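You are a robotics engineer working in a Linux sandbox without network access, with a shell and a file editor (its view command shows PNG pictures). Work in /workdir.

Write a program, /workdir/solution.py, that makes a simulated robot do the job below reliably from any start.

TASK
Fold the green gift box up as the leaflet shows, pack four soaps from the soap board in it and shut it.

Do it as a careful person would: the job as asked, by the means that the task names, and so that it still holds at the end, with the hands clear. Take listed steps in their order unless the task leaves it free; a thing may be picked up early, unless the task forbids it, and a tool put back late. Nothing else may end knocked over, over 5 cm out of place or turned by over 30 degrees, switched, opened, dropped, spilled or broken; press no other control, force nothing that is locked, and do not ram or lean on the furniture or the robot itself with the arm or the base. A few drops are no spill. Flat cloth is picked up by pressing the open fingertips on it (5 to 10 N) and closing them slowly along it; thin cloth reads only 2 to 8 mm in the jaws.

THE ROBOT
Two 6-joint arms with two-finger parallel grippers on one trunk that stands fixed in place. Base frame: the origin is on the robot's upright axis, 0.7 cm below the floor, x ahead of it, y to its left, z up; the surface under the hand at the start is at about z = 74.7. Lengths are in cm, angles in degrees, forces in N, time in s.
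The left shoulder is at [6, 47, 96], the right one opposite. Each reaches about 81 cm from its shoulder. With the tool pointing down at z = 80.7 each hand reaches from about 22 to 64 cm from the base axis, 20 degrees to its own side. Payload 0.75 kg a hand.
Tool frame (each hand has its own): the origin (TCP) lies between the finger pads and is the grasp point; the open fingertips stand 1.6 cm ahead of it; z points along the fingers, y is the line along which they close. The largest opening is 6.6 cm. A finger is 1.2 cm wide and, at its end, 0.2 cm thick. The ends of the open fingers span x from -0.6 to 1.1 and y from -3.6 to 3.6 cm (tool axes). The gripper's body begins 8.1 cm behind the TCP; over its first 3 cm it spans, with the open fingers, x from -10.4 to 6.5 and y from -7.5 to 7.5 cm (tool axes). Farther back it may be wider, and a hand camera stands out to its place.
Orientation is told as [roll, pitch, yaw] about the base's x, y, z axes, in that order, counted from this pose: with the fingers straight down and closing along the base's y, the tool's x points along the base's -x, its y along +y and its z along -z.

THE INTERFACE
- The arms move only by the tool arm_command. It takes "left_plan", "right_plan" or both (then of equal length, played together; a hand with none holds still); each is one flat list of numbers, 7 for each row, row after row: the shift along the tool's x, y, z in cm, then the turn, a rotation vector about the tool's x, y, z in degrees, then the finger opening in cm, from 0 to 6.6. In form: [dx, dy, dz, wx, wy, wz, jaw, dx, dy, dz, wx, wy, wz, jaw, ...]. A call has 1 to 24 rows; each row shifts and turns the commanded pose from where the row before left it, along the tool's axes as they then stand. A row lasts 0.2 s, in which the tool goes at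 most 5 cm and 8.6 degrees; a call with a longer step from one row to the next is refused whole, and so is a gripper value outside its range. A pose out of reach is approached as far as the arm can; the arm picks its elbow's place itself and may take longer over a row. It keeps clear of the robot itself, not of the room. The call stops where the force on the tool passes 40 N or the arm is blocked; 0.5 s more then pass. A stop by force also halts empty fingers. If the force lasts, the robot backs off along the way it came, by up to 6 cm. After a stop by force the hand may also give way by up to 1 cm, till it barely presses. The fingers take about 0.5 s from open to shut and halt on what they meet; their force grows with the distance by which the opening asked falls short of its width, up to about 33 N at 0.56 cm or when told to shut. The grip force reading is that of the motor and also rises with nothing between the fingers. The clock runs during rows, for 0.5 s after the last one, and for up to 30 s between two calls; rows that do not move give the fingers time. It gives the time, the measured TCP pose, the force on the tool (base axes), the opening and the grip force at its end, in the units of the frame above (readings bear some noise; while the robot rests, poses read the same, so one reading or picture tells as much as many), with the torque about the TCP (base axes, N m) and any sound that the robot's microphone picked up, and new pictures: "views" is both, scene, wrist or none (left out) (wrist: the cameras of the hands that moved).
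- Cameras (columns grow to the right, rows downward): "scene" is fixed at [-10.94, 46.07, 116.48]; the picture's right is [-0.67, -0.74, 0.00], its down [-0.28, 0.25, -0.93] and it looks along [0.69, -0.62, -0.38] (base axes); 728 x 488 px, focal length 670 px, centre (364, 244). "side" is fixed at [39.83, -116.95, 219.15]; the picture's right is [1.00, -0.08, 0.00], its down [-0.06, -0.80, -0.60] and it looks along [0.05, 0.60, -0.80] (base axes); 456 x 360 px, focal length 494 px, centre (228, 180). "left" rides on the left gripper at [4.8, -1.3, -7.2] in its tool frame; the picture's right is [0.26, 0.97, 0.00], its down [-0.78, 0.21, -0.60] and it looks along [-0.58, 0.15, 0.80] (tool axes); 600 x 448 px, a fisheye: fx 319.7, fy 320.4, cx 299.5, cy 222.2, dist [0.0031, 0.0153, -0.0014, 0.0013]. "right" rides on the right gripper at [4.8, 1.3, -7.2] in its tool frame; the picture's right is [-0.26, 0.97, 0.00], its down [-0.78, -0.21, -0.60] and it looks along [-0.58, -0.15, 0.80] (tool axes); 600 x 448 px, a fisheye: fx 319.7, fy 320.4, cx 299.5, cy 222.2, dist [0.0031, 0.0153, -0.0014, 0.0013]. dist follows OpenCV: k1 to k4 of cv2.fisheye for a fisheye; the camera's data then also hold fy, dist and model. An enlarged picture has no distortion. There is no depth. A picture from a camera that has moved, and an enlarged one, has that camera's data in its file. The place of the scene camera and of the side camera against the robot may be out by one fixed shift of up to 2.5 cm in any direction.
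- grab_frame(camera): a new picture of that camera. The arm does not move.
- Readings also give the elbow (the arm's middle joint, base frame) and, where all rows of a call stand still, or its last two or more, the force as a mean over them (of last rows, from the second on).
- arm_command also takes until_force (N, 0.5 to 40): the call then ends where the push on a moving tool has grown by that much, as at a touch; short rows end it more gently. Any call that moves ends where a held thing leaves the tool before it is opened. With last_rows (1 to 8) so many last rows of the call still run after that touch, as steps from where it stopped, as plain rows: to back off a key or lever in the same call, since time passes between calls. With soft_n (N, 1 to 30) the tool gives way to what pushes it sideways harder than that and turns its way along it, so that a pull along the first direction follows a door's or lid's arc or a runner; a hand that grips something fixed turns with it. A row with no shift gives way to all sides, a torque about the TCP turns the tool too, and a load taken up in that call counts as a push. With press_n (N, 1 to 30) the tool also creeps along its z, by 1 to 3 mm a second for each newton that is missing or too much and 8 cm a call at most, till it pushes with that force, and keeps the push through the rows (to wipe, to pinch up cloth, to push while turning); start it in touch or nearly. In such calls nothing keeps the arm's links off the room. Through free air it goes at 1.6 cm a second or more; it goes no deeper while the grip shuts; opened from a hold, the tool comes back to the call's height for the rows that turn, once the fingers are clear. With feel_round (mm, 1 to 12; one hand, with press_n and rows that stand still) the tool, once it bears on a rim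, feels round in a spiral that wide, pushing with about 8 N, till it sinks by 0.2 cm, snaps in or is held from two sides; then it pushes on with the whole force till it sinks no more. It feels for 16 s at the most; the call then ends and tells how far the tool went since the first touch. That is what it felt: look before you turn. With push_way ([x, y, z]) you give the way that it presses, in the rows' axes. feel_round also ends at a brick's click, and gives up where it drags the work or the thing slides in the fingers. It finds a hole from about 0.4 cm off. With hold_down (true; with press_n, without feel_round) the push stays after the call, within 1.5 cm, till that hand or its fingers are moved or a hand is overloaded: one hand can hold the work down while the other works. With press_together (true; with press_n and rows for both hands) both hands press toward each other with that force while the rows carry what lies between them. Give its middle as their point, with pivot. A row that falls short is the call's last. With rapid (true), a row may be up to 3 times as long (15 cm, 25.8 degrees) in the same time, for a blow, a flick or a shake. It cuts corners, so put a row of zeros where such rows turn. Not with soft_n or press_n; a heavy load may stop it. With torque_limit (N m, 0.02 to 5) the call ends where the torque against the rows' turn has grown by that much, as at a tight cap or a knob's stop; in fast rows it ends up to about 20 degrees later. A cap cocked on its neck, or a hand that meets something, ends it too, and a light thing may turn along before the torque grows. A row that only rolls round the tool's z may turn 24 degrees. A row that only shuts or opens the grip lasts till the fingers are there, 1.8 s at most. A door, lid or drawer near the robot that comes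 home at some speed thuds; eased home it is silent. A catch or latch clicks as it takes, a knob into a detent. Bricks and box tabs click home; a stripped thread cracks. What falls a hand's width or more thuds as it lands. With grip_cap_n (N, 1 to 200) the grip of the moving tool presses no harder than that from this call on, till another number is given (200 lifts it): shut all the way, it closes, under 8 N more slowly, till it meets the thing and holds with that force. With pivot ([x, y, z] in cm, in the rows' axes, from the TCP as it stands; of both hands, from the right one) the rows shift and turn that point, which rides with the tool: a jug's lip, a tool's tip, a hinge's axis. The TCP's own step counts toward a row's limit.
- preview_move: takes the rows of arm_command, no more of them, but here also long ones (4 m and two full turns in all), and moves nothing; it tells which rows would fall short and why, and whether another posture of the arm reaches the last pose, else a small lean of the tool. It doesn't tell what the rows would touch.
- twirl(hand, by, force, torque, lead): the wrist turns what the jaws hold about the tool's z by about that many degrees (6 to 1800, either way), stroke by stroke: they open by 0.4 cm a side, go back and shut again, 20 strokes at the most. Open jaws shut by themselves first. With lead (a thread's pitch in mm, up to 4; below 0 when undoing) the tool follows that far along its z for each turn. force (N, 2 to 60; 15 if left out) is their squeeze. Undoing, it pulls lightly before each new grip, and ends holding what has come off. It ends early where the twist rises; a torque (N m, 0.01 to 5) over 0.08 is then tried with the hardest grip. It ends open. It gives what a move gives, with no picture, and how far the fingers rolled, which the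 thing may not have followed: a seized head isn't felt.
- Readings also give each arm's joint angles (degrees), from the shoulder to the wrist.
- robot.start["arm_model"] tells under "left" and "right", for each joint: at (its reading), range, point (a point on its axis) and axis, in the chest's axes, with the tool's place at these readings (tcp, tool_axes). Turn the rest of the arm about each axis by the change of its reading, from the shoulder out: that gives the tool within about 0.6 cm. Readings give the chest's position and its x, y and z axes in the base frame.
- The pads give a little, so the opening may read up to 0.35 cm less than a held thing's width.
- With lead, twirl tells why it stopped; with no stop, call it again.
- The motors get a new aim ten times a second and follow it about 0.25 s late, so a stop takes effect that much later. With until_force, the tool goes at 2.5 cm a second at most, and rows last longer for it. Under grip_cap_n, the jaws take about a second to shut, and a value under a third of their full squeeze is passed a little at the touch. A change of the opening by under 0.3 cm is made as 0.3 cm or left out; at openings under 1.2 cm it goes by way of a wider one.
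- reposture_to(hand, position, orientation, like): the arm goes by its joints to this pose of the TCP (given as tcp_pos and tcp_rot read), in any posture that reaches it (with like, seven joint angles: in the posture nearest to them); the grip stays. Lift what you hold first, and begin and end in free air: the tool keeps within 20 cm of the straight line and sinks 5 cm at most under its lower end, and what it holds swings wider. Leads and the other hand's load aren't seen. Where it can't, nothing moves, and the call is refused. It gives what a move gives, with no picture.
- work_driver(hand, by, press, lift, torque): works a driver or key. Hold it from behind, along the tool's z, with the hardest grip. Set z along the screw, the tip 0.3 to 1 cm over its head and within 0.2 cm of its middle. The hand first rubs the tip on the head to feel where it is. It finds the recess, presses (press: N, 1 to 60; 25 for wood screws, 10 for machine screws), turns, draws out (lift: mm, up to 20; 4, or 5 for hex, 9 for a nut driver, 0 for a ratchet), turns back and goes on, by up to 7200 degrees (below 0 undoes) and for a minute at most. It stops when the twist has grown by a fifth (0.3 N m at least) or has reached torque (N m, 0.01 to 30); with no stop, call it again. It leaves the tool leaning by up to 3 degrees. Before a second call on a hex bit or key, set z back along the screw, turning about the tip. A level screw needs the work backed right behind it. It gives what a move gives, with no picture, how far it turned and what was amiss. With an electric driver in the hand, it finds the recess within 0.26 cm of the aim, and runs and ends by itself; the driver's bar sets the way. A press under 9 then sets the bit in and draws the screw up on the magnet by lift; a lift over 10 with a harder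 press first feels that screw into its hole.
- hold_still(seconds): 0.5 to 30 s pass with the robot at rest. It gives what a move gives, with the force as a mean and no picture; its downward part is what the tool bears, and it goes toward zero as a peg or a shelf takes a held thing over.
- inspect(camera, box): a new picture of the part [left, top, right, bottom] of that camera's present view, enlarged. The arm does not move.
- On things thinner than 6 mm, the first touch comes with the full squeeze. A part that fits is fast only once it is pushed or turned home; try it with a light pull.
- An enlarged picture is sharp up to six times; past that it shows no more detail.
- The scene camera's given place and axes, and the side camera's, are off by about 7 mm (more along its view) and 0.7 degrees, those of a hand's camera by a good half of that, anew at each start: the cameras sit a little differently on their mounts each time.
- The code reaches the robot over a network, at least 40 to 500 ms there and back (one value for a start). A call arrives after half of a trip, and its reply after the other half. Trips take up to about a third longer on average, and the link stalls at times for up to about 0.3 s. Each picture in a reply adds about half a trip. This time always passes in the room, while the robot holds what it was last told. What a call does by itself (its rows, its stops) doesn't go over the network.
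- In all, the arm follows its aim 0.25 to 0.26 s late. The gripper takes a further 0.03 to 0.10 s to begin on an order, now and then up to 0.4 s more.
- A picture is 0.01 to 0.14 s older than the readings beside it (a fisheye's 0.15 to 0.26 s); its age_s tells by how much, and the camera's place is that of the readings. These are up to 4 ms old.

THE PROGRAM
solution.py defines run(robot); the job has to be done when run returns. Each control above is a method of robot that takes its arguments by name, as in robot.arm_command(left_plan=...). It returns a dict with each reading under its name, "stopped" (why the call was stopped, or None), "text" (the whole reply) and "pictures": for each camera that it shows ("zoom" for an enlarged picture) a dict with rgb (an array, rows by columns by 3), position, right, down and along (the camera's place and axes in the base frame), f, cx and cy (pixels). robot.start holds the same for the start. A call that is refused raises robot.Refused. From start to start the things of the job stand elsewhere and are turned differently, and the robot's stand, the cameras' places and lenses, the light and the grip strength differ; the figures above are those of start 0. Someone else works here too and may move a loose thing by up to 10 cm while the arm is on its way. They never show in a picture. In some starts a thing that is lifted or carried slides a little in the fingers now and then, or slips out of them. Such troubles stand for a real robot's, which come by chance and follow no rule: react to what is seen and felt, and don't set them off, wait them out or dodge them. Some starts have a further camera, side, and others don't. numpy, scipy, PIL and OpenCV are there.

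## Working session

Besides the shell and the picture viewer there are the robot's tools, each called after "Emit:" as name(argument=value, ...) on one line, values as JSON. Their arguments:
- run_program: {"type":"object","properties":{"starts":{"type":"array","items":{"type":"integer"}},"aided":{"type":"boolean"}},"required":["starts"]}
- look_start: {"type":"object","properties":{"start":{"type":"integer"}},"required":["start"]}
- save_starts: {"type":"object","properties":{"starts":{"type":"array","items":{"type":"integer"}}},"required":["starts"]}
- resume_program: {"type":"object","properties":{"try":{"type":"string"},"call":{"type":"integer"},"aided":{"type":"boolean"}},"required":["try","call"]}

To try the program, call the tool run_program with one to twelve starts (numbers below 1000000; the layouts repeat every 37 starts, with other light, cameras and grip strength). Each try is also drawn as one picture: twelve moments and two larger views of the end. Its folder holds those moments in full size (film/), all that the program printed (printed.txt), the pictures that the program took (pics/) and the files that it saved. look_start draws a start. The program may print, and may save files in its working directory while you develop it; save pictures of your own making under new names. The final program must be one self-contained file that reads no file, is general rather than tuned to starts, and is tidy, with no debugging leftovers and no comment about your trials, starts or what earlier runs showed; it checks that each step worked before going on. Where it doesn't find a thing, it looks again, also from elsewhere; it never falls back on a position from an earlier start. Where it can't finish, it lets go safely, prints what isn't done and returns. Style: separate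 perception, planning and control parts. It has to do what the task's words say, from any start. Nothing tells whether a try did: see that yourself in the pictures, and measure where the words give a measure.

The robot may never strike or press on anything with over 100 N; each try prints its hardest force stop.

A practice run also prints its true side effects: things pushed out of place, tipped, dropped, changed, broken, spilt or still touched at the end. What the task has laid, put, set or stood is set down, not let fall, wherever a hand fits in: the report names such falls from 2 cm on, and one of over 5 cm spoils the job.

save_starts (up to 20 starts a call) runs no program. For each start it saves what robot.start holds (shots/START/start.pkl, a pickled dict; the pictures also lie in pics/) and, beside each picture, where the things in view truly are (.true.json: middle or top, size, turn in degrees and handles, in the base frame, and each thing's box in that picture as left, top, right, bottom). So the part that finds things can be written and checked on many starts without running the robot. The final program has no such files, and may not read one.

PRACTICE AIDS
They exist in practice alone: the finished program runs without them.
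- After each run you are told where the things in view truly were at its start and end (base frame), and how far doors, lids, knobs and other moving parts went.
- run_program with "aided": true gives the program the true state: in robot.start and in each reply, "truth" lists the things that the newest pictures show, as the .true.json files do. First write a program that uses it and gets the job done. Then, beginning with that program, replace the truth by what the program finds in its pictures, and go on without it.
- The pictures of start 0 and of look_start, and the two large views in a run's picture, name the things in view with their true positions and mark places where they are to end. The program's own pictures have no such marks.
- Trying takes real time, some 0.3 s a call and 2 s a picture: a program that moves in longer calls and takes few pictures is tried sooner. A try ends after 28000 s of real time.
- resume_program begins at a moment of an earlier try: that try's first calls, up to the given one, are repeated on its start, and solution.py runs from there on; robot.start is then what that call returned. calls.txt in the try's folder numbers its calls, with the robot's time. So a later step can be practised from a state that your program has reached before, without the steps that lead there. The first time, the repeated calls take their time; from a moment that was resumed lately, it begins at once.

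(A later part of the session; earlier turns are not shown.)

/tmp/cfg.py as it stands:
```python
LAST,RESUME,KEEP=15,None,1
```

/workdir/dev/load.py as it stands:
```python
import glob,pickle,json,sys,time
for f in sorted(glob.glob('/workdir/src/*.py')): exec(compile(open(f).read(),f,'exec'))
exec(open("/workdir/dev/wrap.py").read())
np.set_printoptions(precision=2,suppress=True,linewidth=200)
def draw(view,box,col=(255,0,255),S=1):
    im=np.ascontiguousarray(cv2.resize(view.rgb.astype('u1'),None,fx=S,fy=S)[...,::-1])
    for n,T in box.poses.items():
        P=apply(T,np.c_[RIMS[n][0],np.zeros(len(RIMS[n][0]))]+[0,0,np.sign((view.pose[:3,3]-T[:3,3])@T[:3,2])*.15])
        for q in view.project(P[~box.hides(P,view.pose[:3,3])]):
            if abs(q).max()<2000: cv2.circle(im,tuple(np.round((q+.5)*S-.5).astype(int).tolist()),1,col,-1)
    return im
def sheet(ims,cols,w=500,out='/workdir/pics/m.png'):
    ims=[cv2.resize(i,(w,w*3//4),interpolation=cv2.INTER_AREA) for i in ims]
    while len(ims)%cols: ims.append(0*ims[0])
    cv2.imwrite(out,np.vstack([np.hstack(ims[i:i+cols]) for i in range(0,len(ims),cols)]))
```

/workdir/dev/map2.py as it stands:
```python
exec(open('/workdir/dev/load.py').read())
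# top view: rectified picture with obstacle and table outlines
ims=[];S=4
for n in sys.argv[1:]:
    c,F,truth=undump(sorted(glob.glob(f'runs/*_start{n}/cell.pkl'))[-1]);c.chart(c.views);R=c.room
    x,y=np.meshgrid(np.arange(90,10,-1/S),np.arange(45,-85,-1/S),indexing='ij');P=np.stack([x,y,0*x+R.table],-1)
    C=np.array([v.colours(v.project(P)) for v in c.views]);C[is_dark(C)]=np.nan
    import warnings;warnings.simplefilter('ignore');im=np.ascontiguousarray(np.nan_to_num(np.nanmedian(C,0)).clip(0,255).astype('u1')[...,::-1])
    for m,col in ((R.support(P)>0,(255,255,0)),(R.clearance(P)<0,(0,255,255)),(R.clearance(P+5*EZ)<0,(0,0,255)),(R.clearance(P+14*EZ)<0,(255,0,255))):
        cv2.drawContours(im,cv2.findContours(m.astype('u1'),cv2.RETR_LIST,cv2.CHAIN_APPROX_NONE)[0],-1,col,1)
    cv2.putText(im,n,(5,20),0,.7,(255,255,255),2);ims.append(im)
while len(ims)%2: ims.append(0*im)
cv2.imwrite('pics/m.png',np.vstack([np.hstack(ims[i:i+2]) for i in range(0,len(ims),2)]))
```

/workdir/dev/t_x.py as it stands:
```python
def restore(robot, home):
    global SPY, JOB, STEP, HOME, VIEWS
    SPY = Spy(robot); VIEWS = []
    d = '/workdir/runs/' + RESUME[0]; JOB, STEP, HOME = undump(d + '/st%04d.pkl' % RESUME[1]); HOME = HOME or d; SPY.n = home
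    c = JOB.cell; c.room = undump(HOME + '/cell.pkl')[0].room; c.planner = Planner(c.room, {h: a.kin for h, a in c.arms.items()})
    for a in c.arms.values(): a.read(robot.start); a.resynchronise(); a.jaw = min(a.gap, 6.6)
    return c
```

```bash
cd /workdir && sed -n 1,256p src/45_strokes.py; sleep 400; grep -c start /tmp/plan_old.txt /tmp/plan_new.txt
```

```text
# ======================================================================================
# Planning: strokes (each gives the phases of one hand's motion, in the box's frame)
# ======================================================================================

CARRY = 7.5


def ahead(v, z, u=0.0):
    return np.array([u, v, z])


def pin(box, point, force, lean, heading, spin):
    """Hold the card down with the fingertips."""
    R = leaning([cosd(heading), sind(heading), 0], lean) @ turn(EZ * (heading + spin)) @ DOWN
    on = touch(R, np.add(point, EZ * 0.25))
    return [Phase([raised(on, 9), raised(on, 1.5)], touching=False),
            Phase([on, touch(R, np.add(point, EZ * 0.25), force=-EZ * force)]),
            Phase([on, withdrawn(raised(on, 1), 10)])]


def lift(box, name, top, flip, lean, along=0.0):
    """Bend a panel up with one hand: one fingertip pins the card inside the crease, the other raises the edge.

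    Card springs back, so it takes three strokes: two that pinch the edge and one that
    pushes the face, and this one goes on to the angle top and stays there for a while.
    A light push inward keeps the pinning fingertip from sliding.
    The hand turns upright before it leaves, which frees a fingertip that has dug in.
    """
    panel, angle = PANELS[name], box.folds[name]
    width = ((panel.corners - panel.pivot[:2]) @ panel.outward[:2]).max()
    span = width * cosd(angle)
    roomy = max(WIDE - 0.8 - span, (WIDE - span) / 2)
    inset = min(roomy + 0.5 * (angle > 55), 0.45 if name == "inner" else width - 0.6)
    start, force = (-2.6, 20) if angle < 5 else (-1, 16 if angle < 25 else 12)
    level = turn(panel.outward * lean) @ upright(flip * panel.outward)
    grip_height = width * sind(angle - start) - inset * sind(start)

    def slope(tilt):
        return np.degrees(np.arcsin(min(1, (grip_height + inset * sind(tilt)) / width)))

    def gap(tilt):
        return min(WIDE, width * cosd(slope(tilt)) + inset * cosd(tilt))

    def way(tilt, jaw=WIDE, height=0.0, push=0.0, squeeze=0.0, inside=inset):
        point = panel.pivot + panel.axis * along - panel.outward * inside + EZ * (0.1 + height + 0.6 * abs(sind(lean)))
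        return touch(turn(panel.axis * tilt) @ level, point, -flip, min(WIDE, jaw), -EZ * push, squeeze)

    end = max([8] + [tilt for tilt in range(45) if tilt + slope(tilt) <= top])
    if angle > 40:
        start = 1
    entry, tilts = min(inset, roomy - 0.5 * (angle > 25)), np.linspace(start, end, 8)
    phases = [Phase([way(start, height=8, inside=entry), way(start, height=max(1.2, grip_height - 1.5), inside=entry),
                     way(start, height=0.9)], touching=False),
              Phase([way(start), way(start, push=force)])]
    if angle > 40:
        phases += [Phase([way(t, gap(t) + 0.2, push=force) for t in tilts], grip=8)]
    else:
        phases += [Phase([way(start, gap(start), push=force, squeeze=s) for s in (0, 0.7)], grip=9),
                   Phase([pushing(way(t, gap(t), push=force, squeeze=1), -0.2 * force * panel.outward) for t in tilts[1:]])]
    if top > 135 and slope(end) > 48:
        left = 180 - min(top, 132 + np.degrees(np.arcsin(0.7 * inset / width)))
        jaw = (inset * sind(left) - CARD / 2) / sind(end + left)
        phases += [Phase([way(end, jaw + more, push=8) for more in (0.8, 0, 0)], 0.3, 20, pause=7)]
    else:
        phases += [Phase([way(end, gap(end) + 0.4, push=5)], 0.2)]
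    return phases + [Phase([way(end, phases[-1].ways[-1].jaw, push=1), way(end, push=1)], 0.25),
                     Phase([way(t, push=3) for t in np.linspace(end, 8, 5)], 1),
                     Phase([way(8, height=1), way(5, height=8)], touching=False)]


def swing_ear(box, name, flip, lean):
    """Take an ear by its faces from above, bend it far in, wait, and bring it back square."""
    _, s, t = name
    start, side = box.folds[name], box.folds["side", s]

    def way(angle, jaw=0.0):
        def ear_pose(ahead_by):
            return box.folded({name: angle, ("side", s): max(side, min(88, side + ahead_by + (angle - start) / 3))}).poses[name]
        grasp = np.c_[np.cross(flip * EZ, -s * EX), flip * EZ, -s * EX]
        R = ear_pose(14)[:3, :3] @ turn(EZ * lean * s * t) @ grasp
        return touch(R, apply(ear_pose(0), [s * 12.6, t * 11.3, 0]), 0, jaw)

    loose = way(91, 2.5)
    return [Phase([withdrawn(way(start, 4), 8), way(start, 4)], touching=False),
            Phase([way(start)], grip=15),
            Phase([way(a) for a in np.linspace(start, 152, 20)], pause=7),
            Phase([way(a) for a in np.linspace(152, 91, 9)]),
            Phase([loose]),
            Phase([withdrawn(loose, 8)], touching=False)]


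def roll_front(box, u, flip, ease):
    """Raise the front wall by its bent inner wall, then turn the inner wall over with the upper finger.

    A wall that has been rolled before and has sprung back is raised and kept up by the lower finger instead.
    """
    def way(v, z, jaw=0.0, force=(0, 0, 0), lean=42):
        return touch(leaning(EY, lean) @ upright(flip * EY), ahead(v, z, u), -flip, jaw, force)

    def over(angle, radius):
        v, z = np.interp(angle, [60, 90], [8.6, 8.25]) - radius * sind(angle), 6.1 + radius * cosd(angle)
        return way(v, z, (8.5 + 0.04 * z - v) / (cosd(42) + 0.04 * sind(42)), -EZ * min(7, (angle - 60) / 3))

    def arc(elevation, jaw):
        radius, along = np.interp(elevation, [8, 45, 108], [10.2, 7.7, 8.2]), ahead(-sind(elevation), cosd(elevation))
        return way(FRONT_Y + radius * cosd(elevation), radius * sind(elevation), jaw, 4 * along,
                   42 - ease * max(0, 1 - elevation / 50))

    edge = FRONT_Y + WALL + 6.3 * cosd(min(40, box.folds["inner"])) + 1
    approach = [way(edge + 1, 8, lean=42 - ease), way(edge, 1, lean=42 - ease)]
    rising = [arc(elevation, np.interp(elevation, [44, 85], [0, 6])) for elevation in np.linspace(8, 104, 12)] + [arc(108, 4.6)]
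    turning = [over(angle, 3.7) for angle in (60, 70, 80, 90, 100, 112, 112)]
    if box.folds["top"] + box.folds["inner"] > 70:
        v, z = FRONT_Y - 3.4 + 5.2 * cosd(box.folds["front"]), 3.1 + 5.0 * sind(box.folds["front"])
        approach, rising = [way(v + 7, z + 6, 4.6), way(v + 4.5, z, 4.6)], [way(v, z, 4.6), rising[-1]]
        turning = [over(angle, 2.3) for angle in (80, 90, 100, 112, 112)]
    end = Way(*turning[-1][:2])
    clear = moved(shift(0, 0.4, 3.5), end._replace(jaw=end.jaw + 0.6))
    return [Phase(approach, touching=False),
            Phase(rising, 1),
            Phase(turning, 0.25),
            Phase([end, clear, withdrawn(clear, 5)], 1)]


def squeeze_front(box, u, flip, lean):
    """Straddle the half-turned inner wall and the front wall, and bring them together."""
    R = leaning(EX * u, lean) @ upright(flip * EY)

    def way(angle, force=None, more=0.0):
        radius = np.interp(angle, [130, 170], [3.8, 4.7])
        v = np.interp(angle, [120, 180], [8.3, 7.3]) - radius * sind(angle)
        outer = np.interp(angle, [120, 160], [8.8, 8.4])
        push = 5 + 14 * sind(angle) if force is None else force
        return touch(R, ahead(v, 6 + radius * cosd(angle), u), -flip, outer - v + more, -EZ * push)

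    near, loose = way(110, 0, 1.2), way(180, 0)._replace(jaw=WIDE)
    return [Phase([raised(near, 7), raised(near, 1.5)], touching=False),
            Phase([near, way(115, 6, 0.3), way(125, 12), way(125, 12)], 0.4, 40),
            Phase([way(a) for a in (132, 140, 148, 156, 164, 172, 180, 180)], 0.3),
            Phase([way(180, 0), loose, loose, raised(loose, 9)])]


def press_ridge(box, u, flip, lean, force):
    """Press on the ridge of the front wall with the back of a finger."""
    R = leaning(EY, lean) @ upright(flip * EY)
    tip = ahead(7.6, 6.2, u) - 1.3 * ahead(sind(lean + 27), cosd(lean + 27))
    on = touch(R, tip)
    return [Phase([withdrawn(raised(on, 4), 4), raised(on, 1.5)], touching=False),
            Phase([on, touch(R, tip, force=-EZ * force)]),
            Phase([on, moved(shift(0, 0.6, 1.4), on), moved(shift(0, 5.5, 3), on)])]


def raise_back(box, s, flip, lean):
    """Lift the lid by one of its wings, which starts the back wall's crease."""
    def way(angle, jaw=0.0, force=0.0):
        R = leaning(EY, 0.6 * angle - 15 - lean) @ leaning(-s * EX, 14) @ upright(flip * EX)
        point = apply(box.folded({"back": angle}).poses["lid"], [s * (WING_X - 0.4), -22.3, 2.4])
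        return touch(R, point, 0, jaw, force * ahead(sind(angle - 20), cosd(angle - 20)))

    start, loose = box.folds["back"], way(32, 4.5)
    return [Phase([withdrawn(way(start, 5), 7), way(start, 5)], touching=False),
            Phase([way(start)], grip=7),
            Phase([way(a, force=4) for a in np.linspace(start, 56, 10)], 1.5, pause=3),
            Phase([way(a) for a in np.linspace(56, 32, 4)]),
            Phase([loose]),
            Phase([withdrawn(loose, 8)], touching=False)]


def behind_lid(box, back, lid, radius, distance):
    return apply(box.folded({"back": back, "lid": lid}).poses["lid"], [0, -FRONT_Y - WALL - radius, -distance])


def push_lid(box, states, spin):
    """Push the lid from behind through these angles of back wall and lid; the last ones let it come back."""
    def way(back, lid, distance=0.35):
        R = leaning(-EY, np.interp(back + lid, [90, 170], [45, 20])) @ turn(EZ * spin) @ DOWN
        return touch(R, behind_lid(box, back, lid, 13, distance))

    now = box.folds["back"], box.folds["lid"]
    peak = int(np.argmax(np.sum(states, 1)))
    before = moved(shift(y=-6 if sum(now) < 30 else -4), way(*now, 2.35))
    after = moved(shift(y=-3), way(*states[-1], 2.35))
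    return [Phase([raised(before, 9), before], touching=False),
            Phase([way(*now)] + [way(*state) for state in states[:peak + 1] if sum(state) > sum(now)], 1.2, pause=4),
            Phase([way(*state) for state in states[peak + 1:]] + [after], 1.5)]


def cup_lid(box, flip):
    """Hold the lid half shut with one finger while the other backs the back wall, then follow it down."""
    def way(back, lid, distance=0.2, force=8.0):
        tip = behind_lid(box, back, lid, 4.5, distance)
        _, v, z = tip - ahead(-8.35, 4.2)
        lean = 45 if lid < 50 else min(45, atand(z, v))
        push = force * (back > 80) * ahead(sind(back + lid), cosd(back + lid))
        return touch(leaning(-EY, lean) @ upright(flip * EY), tip, flip, 5.4 if lid < 57 else v / cosd(lean), push)

    back, lid = min(box.folds["back"], 70), min(box.folds["lid"], 45)
    before, end = way(back, lid, 2.2), way(90, 86, force=0)
    return [Phase([moved(shift(0, -4, 4), before), before], touching=False),
            Phase([way(back, lid), way(70, lid + 4), way(89, lid + 6), way(89, 50), way(89, 58), way(89, 58)], 0.8),
            Phase([way(89, a) for a in (62, 67, 73, 78)], 0.5),
            Phase([way(89, 80), way(90, 86, force=5), way(90, 86, force=5)], 0.5),
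            Phase([end, moved(shift(0, -3, 9), end)])]


def curl_flap(box, flip, lean):
    """Bend the flap of the half-shut lid by its edge; a push on its face would only bring the lid down."""
    R = leaning(EY, 25 + lean) @ upright(flip * EX)

    def way(lid, flap, distance=0.7, force=3.0):
        edge = apply(box.folded({"back": 89, "lid": lid, "flap": flap}).poses["flap"], [0, FLAP_Y - 4.5, 0])
        return touch(R, edge + ahead(distance - 2 * sind(lean + 5), -2), 0, 3, -EY * force)

    now, end = (min(box.folds["lid"], 72), min(box.folds["flap"], 70)), (53, 114)
    before = way(*now, 3, 0)
    return [Phase([moved(shift(0, 1.5, 4), before), before], touching=False),
            Phase([way(*state) for state in np.linspace(now, end, 8)], 0.4, pause=3),
            Phase([way(*state, force=0) for state in np.linspace(end, (58, 60), 5)] + [way(58, 60, 4, 0)], 1)]


def tuck_flap(box, flip, lean):
    """Bend the flap of the half-shut lid in and lead it behind the inner wall."""
    R = leaning(EY, 45 + lean) @ upright(flip * EX)

    def way(v, z):
        return touch(R, ahead(v, z), 0, 3)

    def on_flap(lid, flap, distance=0.4, force=6.0):
        radius = np.interp(lid, [68, 76], [3.5, 2.8])
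        pose_of_flap = box.folded({"back": 89, "lid": lid, "flap": flap}).poses["flap"]
        return touch(R, apply(pose_of_flap, [0, FLAP_Y - radius, -distance]), 0, 3, force * ahead(-1, -0.3))

    lid, flap = np.clip(box.folds["lid"], 56, 68), min(box.folds["flap"], 100)
    return [Phase([way(15, 14), on_flap(lid, flap, 4, 0), on_flap(lid, flap, 1.8, 0)], touching=False),
            Phase([on_flap(lid, flap, force=0)] + [on_flap(lid, a) for a in (*np.linspace(flap, 104, 6)[1:], 104)], 0.4),
            Phase([on_flap(a, 104) for a in (68, 72, 76, 76)], 0.4),
            Phase([way(9, 7.2), way(14, 12)], 1)]


def grasp(soap, flip, lean, skew=0, cant=0):
    """Take a soap across its middle; skew and cant are for one that is hard to reach. Played backwards, this sets it down."""
    R = turn(EZ * skew) @ turn(EX * cant) @ turn(EY * lean) @ upright(flip * EY)
    height = 0.6 + 0.6 * abs(sind(lean)) + 0.8 * abs(sind(cant))
    held, wide = (touch(R, EZ * height, 0, jaw) for jaw in (0, WIDE if skew else soap.size[1] + 1.6))
    return [Phase([withdrawn(raised(wide, 2.5), 6), raised(wide, 2.5)], touching=False),
            Phase([raised(wide, 2.5), raised(wide, 0.7), raised(wide, 0.7)], 1),
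            Phase([wide], 1),
            Phase([held], grip=12),
            Phase([raised(held, CARRY)], 1.5)]


def set_down(box, slot, flip, lean):
    frame = box.frame @ shift(*slot, CARD / 2)
    return placed_phases(frame, grasp(Soap(frame, SOAP), flip, lean))


/tmp/plan_old.txt:3
/tmp/plan_new.txt:2
```

```bash
cd /workdir && cat /tmp/plan_old.txt | cut -c1-160; echo; cat /tmp/plan_new.txt | cut -c1-160; top -bn1 | head -12 | tail -6
```

```text
0 start [ 52. -22.  15.]
   side-1>82 1.8 rpin[ 46 -28  15] 4s
   side1>17 1.5 rall[ 41 -28  15] 3s
   e-+ 1.5 rall[ 41 -18  15] 9s
   front 0.8 best 23s
   wing-1>18 1.8 lall[ 44 -16  15] 1s
   raise 1.6 rall[35 -4 15] 3s
   slots 1.8 rall[ 40 -16  15] 1s
    soap [ 34.   9.  76. 132.] ('l', [28, 2, -180], 0) ('r', [45, -18, 15], 0) 1s
    soap [ 39.  15.  76. 136.] ('l', [28, 2, -180], 0) ('r', [37, -20, 15], 0) 2s
    soap [ 45.  20.  76. 131.] ('l', [28, 2, -180], 0) ('r', [43, -12, 15], 0) 3s
    soap [ 50.  26.  76. 137.] ('l', [28, 2, -180], 0) ('r', [35, -15, 15], 0) 4s
   lid 0.7 best 7s
1 start [ 46. -16. -21.]
   e-+ 1.4 lall[ 39 -12 -21] 10s
   e++ 1.1 rall[ 40 -24 -21] 9s
   inner 1.8 rall[ 43 -34 -21] 3s
   front 0.8 rall[ 40 -16  14] best 57s
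   wing-1>18 1.8 lall[ 43 -12  14] 1s
   wing-1>95 1.6 lall[ 40 -14  14] 1s
   raise 1.6 rall[37 -2 14] 3s
   slots 1.8 rall[ 42 -14  14] 1s
    soap [ 34.  14.  74. 112.] ('l', [32, 2, 30], 0) ('r', [47, -16, 14], 0) 1s
    soap [ 40.  18.  74. 115.] ('l', [32, 2, 0], 0) ('r', [39, -18, 14], 0) 2s
    soap [ 47.  20.  74. 111.] ('l', [32, 2, 0], 0) ('r', [45, -11, 14], 0) 3s
    soap [ 54.  24.  74. 116.] ('l', [32, 2, 0], 0) ('r', [37, -13, 14], 0) 4s
   lid 0.8 best 9s
2 start [ 48. -25. -19.]
   e-- 1.5 rall[ 42 -17 -19] 9s
   e-+ 1.3 lall[ 37 -13 -19] 9s
   e++ 1.5 lall[ 36 -17 -19] 9s
   inner 1.8 lall[ 42 -21 -19] rall[ 42 -31 -19] 6s
   front 0.7 rall[ 37 -19 -19] best 37s
   flap>17 1.8 lall[ 42 -17 -19] 1s
   wing-1>18 1.8 rall[ 49 -17 -19] 1s
   raise 1.5 rall[ 39  -5 -19] 3s
   back 1.1 lall[ 40  -7 -19] 1s
   slots 1.8 lall[ 40 -19 -19] 1s
    soap [ 32.  13.  75. 104.] ('r', [43, -24, -19], -36) 2s
    soap [39. 15. 76. 99.] ('l', [30, 0, 0], 0) ('r', [35, -21, -19], 0) 4s
    soap [ 46.  16.  75. 104.] ('l', [30, 0, 0], 0) ('r', [45, -18, -19], 0) 6s
    soap [ 54.  18.  76. 102.] ('l', [30, -2, -90], 0) ('r', [37, -15, -19], 0) 7s
   lid 0.8 lall[ 37 -15 -19] best 14s
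3 start [ 32. -10. -14.]
   side-1>17 1.7 rall[ 42 -12 -14] 3s

0 start [ 52. -22.  15.]
   side-1>82 1.8 rpin[ 46 -28  15] 4s
   side1>17 1.5 rall[ 41 -28  15] 3s
   e-+ 1.4 rall[ 40 -20  15] 9s
   front 0.6 best 26s
   wing-1>18 1.8 lall[ 44 -16  15] 1s
   raise 1.4 rall[35 -8 15] 3s
   slots 1.8 rall[ 40 -16  15] 1s
    soap [ 34.   9.  76. 132.] ('l', [28, 2, -180], 0) ('r', [45, -18, 15], 0) 1s
    soap [ 39.  15.  76. 136.] ('l', [28, 2, -180], 0) ('r', [37, -20, 15], 0) 1s
    soap [ 45.  20.  76. 131.] ('l', [28, 2, -180], 0) ('r', [43, -12, 15], 0) 2s
    soap [ 50.  26.  76. 137.] ('l', [28, 2, -180], 0) ('r', [35, -15, 15], 0) 3s
   lid 0.7 best 7s
1 start [ 46. -16. -21.]
   e-+ 1.4 lall[ 39 -12 -21] 10s
   e++ 1.1 rall[ 40 -24 -21] 10s
   inner 1.8 rall[ 43 -34 -21] 3s
   front 0.8 rall[ 40 -16  14] best 61s
   wing-1>18 1.8 lall[ 43 -12  14] 1s
   wing-1>95 1.6 lall[ 40 -14  14] 1s
   raise 1.6 rall[37 -2 14] 3s
   slots 1.8 rall[ 42 -14  14] 1s
    soap [ 34.  14.  74. 112.] ('l', [32, 2, 30], 0) ('r', [47, -16, 14], 0) 1s
    soap [ 40.  18.  74. 115.] ('l', [32, 2, 0], 0) ('r', [39, -18, 14], 0) 2s
    soap [ 47.  20.  74. 111.] ('l', [32, 2, 0], 0) ('r', [45, -11, 14], 0) 3s
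    soap [ 54.  24.  74. 116.] ('l', [32, 2, 0], 0) ('r', [37, -13, 14], 0) 3s
   lid 0.8 best 7s
2 start [ 48. -25. -19.]
   e-- 1.5 rall[ 42 -17 -19] 9s
   e-+ 1.3 lall[ 34 -15 -19] 9s
   inner 1.8 rall[ 39 -29 -19] 3s
  PID USER      PR  NI    VIRT    RES    SHR S  %CPU  %MEM     TIME+ COMMAND
22321 agent     20   0  698432 324064  50428 R  95.8   7.9   9:29.61 python3.13
22353 agent     20   0  709752 335304  50356 R  95.8   8.2   8:16.98 python3.13
21594 root      20   0       0      0      0 I   4.8   0.0   0:00.78 kworker/0+
    1 root      10 -10   67412  15192  10116 S   0.0   0.4   9:38.10 process_a+
    2 root      20   0       0      0      0 S   0.0   0.0   0:00.02 kthreadd
```

```bash
cd /workdir && export OMP_NUM_THREADS=1 OPENBLAS_NUM_THREADS=1 && pkill -f plan1.py; (timeout 500 python3 dev/plan1.py 25 > /tmp/p25.txt 2>&1 &); timeout 200 python3 dev/map2.py 25 90 75 101; timeout 330 python3 dev/plan1.py 109 | cut -c1-170; cut -c1-170 /tmp/p25.txt
```

```text
109 start [ 54. -32. -14.]
   side1>17 1.8 rall[ 44 -28 -14] 4s
   e-- 1.1 rall[ 39 -26 -14] 9s
   e-+ 1.1 rall[ 39 -26  -4] rall[ 39 -20  -4] 36s
   front 0.5 lall[ 38 -22  -4] best 39s
   flap>17 1.8 rall[ 39 -22  -4] 1s
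   wing-1>18 1.8 rall[ 50 -22  -4] 1s
   raise 1.4 rall[36 -8 -4] lall[38 -6 -4] 4s
   slots 1.7 lall[ 39 -16  -4] 1s
    soap [57. -2. 74. 26.] ('r', [43, -20, -4], -36) 2s
    soap [53.  5. 74. 28.] ('l', [34, 0, 0], -36) ('r', [35, -19, -4], 0) 3s
    soap [50. 12. 74. 23.] ('l', [34, 0, 90], 0) ('r', [44, -14, -4], 0) 5s
    soap [46. 18. 74. 29.] ('l', [34, 2, 0], 0) ('r', [35, -14, -4], 0) 7s
   lid 0.8 best 6s
25 start [ 31. -30.  -3.]
   side-1>17 0.9 rall[ 30 -32 -13] rall[ 27 -32 -58] rall[ 28 -30 -58] 16s
   side-1>82 0.5 best 2s
   e-- -0.7 best 7s
   e-+ -2.0 best 7s
   e+- 1.0 rall[ 31 -30 -48] rall[ 31 -30 -38] rall[ 34 -32 -28] rall[ 34 -32 -18] rall[ 33 -30 -18] 32s
   inner 1.6 rall[ 34 -34 -18] 4s
   front 0.6 rall[ 31 -24 -18] best 6s
   flap>17 1.6 rall[ 37 -24 -18] 1s
   wing1>18 1.4 rall[ 36 -20 -13] rall[ 34 -18 -13] 2s
   wing1>95 1.2 rall[ 39 -22 -13] rall[ 40 -20 -18] 3s
   wing-1>18 -0.6 best 1s
   wing-1>39 -0.6 best 1s
   wing-1>88 0.1 rall[ 42 -20 -13] best 3s
   raise -0.1 best 3s
   back 0.3 rall[ 34 -20  -8] rall[ 33 -18  -8] best 5s
    soap [42. -7. 74. -1.] ('r', [36, -22, -8], 0) 1s
    soap [41.  1. 74.  1.] ('r', [28, -21, 172], -12) 2s
    soap [42.  8. 74. -3.] ('l', [28, 0, -180], 0) ('r', [37, -16, -8], 0) 3s
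    soap [41. 16. 74.  2.] ('l', [28, 0, 0], 0) ('r', [29, -15, -8], 0) 4s
   lid 0.8 best 2s
```

View /workdir/pics/m.png

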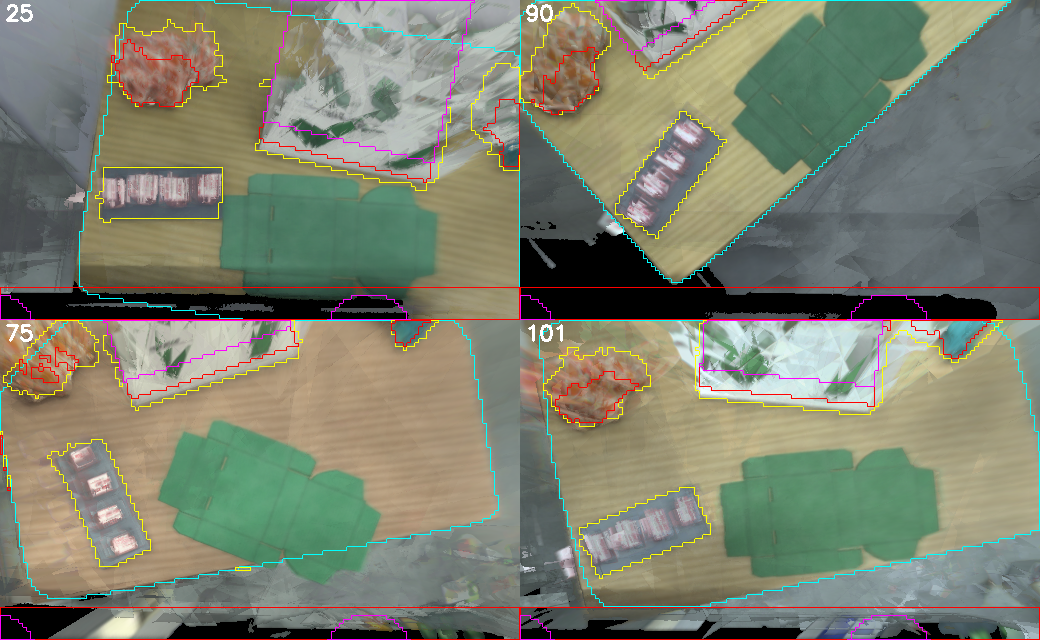

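```bash
cd /workdir && pgrep -af plan1; diff -r /tmp/src_102 src | head -70; cat j.sh b.sh
```

```text
diff -r /tmp/src_102/35_table.py src/35_table.py
88a89,90
>     rims = ndimage.binary_dilation(heights > 0, iterations=3, mask=(covered > clear[..., 0]) & in_sight)
>     heights = np.maximum(heights, rims)
diff -r /tmp/src_102/40_room.py src/40_room.py
104c104
<         trunk = (x < TRUNK_X) & (z > table + 2.5) & (z < TRUNK_Z) | (np.hypot(x - 6, np.abs(y) - 47) < 11)
---
>         trunk = (z > table + 2.5) & ((x < TRUNK_X) & (z < TRUNK_Z) | (np.hypot(x - 6, np.abs(y) - 47) < 11))
diff -r /tmp/src_102/47_planner.py src/47_planner.py
98a99,104
> def trailing(frames):
>     """Where the box may be instead of at these frames if, held by a side, it lags behind the hand's turn."""
>     lags = [np.clip(wrap(yaw_of(frames[0]) - yaw_of(frame)), -12, 12) for frame in frames]
>     return np.array([frame @ about(s * SIDE_X * EX, EZ * lag) for frame, lag in zip(frames, lags) for s in (-1, 1)])
> 
> 
113c119
<         outline = np.unique(np.round(box.placed(np.eye(4)).outlines(3) * 2), axis=0) / 2
---
>         outline = np.unique(np.round(box.placed(np.eye(4)).outlines(2) * 2), axis=0) / 2
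160a167,169
>     def passable(self, box, frames, least):
>         return (self.slide_room(box, frames) >= np.minimum(least, self.leeway(box, frames))).all()
> 
164c173
<         for end in path[:0:-1]:
---
>         for steps, end in list(enumerate(path))[:0:-1]:
166c175
<             if end is not path[1] and (self.slide_room(box, frames) < np.minimum(least, self.leeway(box, frames))).any():
---
>             if steps > 1 and not self.passable(box, frames, least) or steps > 2 and not self.passable(box, trailing(frames), 0):
diff -r /tmp/src_102/65_cell.py src/65_cell.py
185c185
<         for attempt in range(7):
---
>         for attempt in range(9):
187c187
<             if value > 1 - attempt / 7:
---
>             if value > 1 - attempt / 9:
#!/bin/bash
# ./j.sh LAST [run call]
cd /workdir; if [ -n "$2" ]; then R="('$2',$3)"; else R=None; fi; echo "LAST,RESUME,KEEP=$1,$R,1" > /tmp/cfg.py; ./b.sh dev/t_job.py /tmp/cfg.py $4
#!/bin/bash
# ./b.sh dev/t_x.py : dev build;  ./b.sh : final build
cd /workdir; if [ $# -gt 0 ]; then cat src/*.py dev/wrap.py "$@" > solution.py; else cat src/*.py > solution.py; fi; python3 -m py_compile solution.py && python3 -c "import solution"
```

```bash
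cd /workdir && for r in 087 095 096 102; do ls -d runs/${r}_* | sed 's/.*start//' | sort -n | awk '{printf "%s(%d) ",$1,$1%37}'; echo; done; rm -rf runs/09*/pics runs/102*/pics; ./j.sh 15 && echo ok
```

```text
15(15) 25(25) 27(27) 28(28) 29(29) 30(30) 31(31) 32(32) 33(33) 34(34) 35(35) 36(36) 
74(0) 75(1) 78(4) 80(6) 81(7) 83(9) 89(15) 91(17) 94(20) 95(21) 101(27) 104(30) 
76(2) 77(3) 78(4) 79(5) 82(8) 84(10) 85(11) 86(12) 87(13) 88(14) 89(15) 90(16) 
92(18) 93(19) 96(22) 100(26) 103(29) 106(32) 108(34) 109(35) 110(36) 124(13) 127(16) 1027(28) 
ok
```

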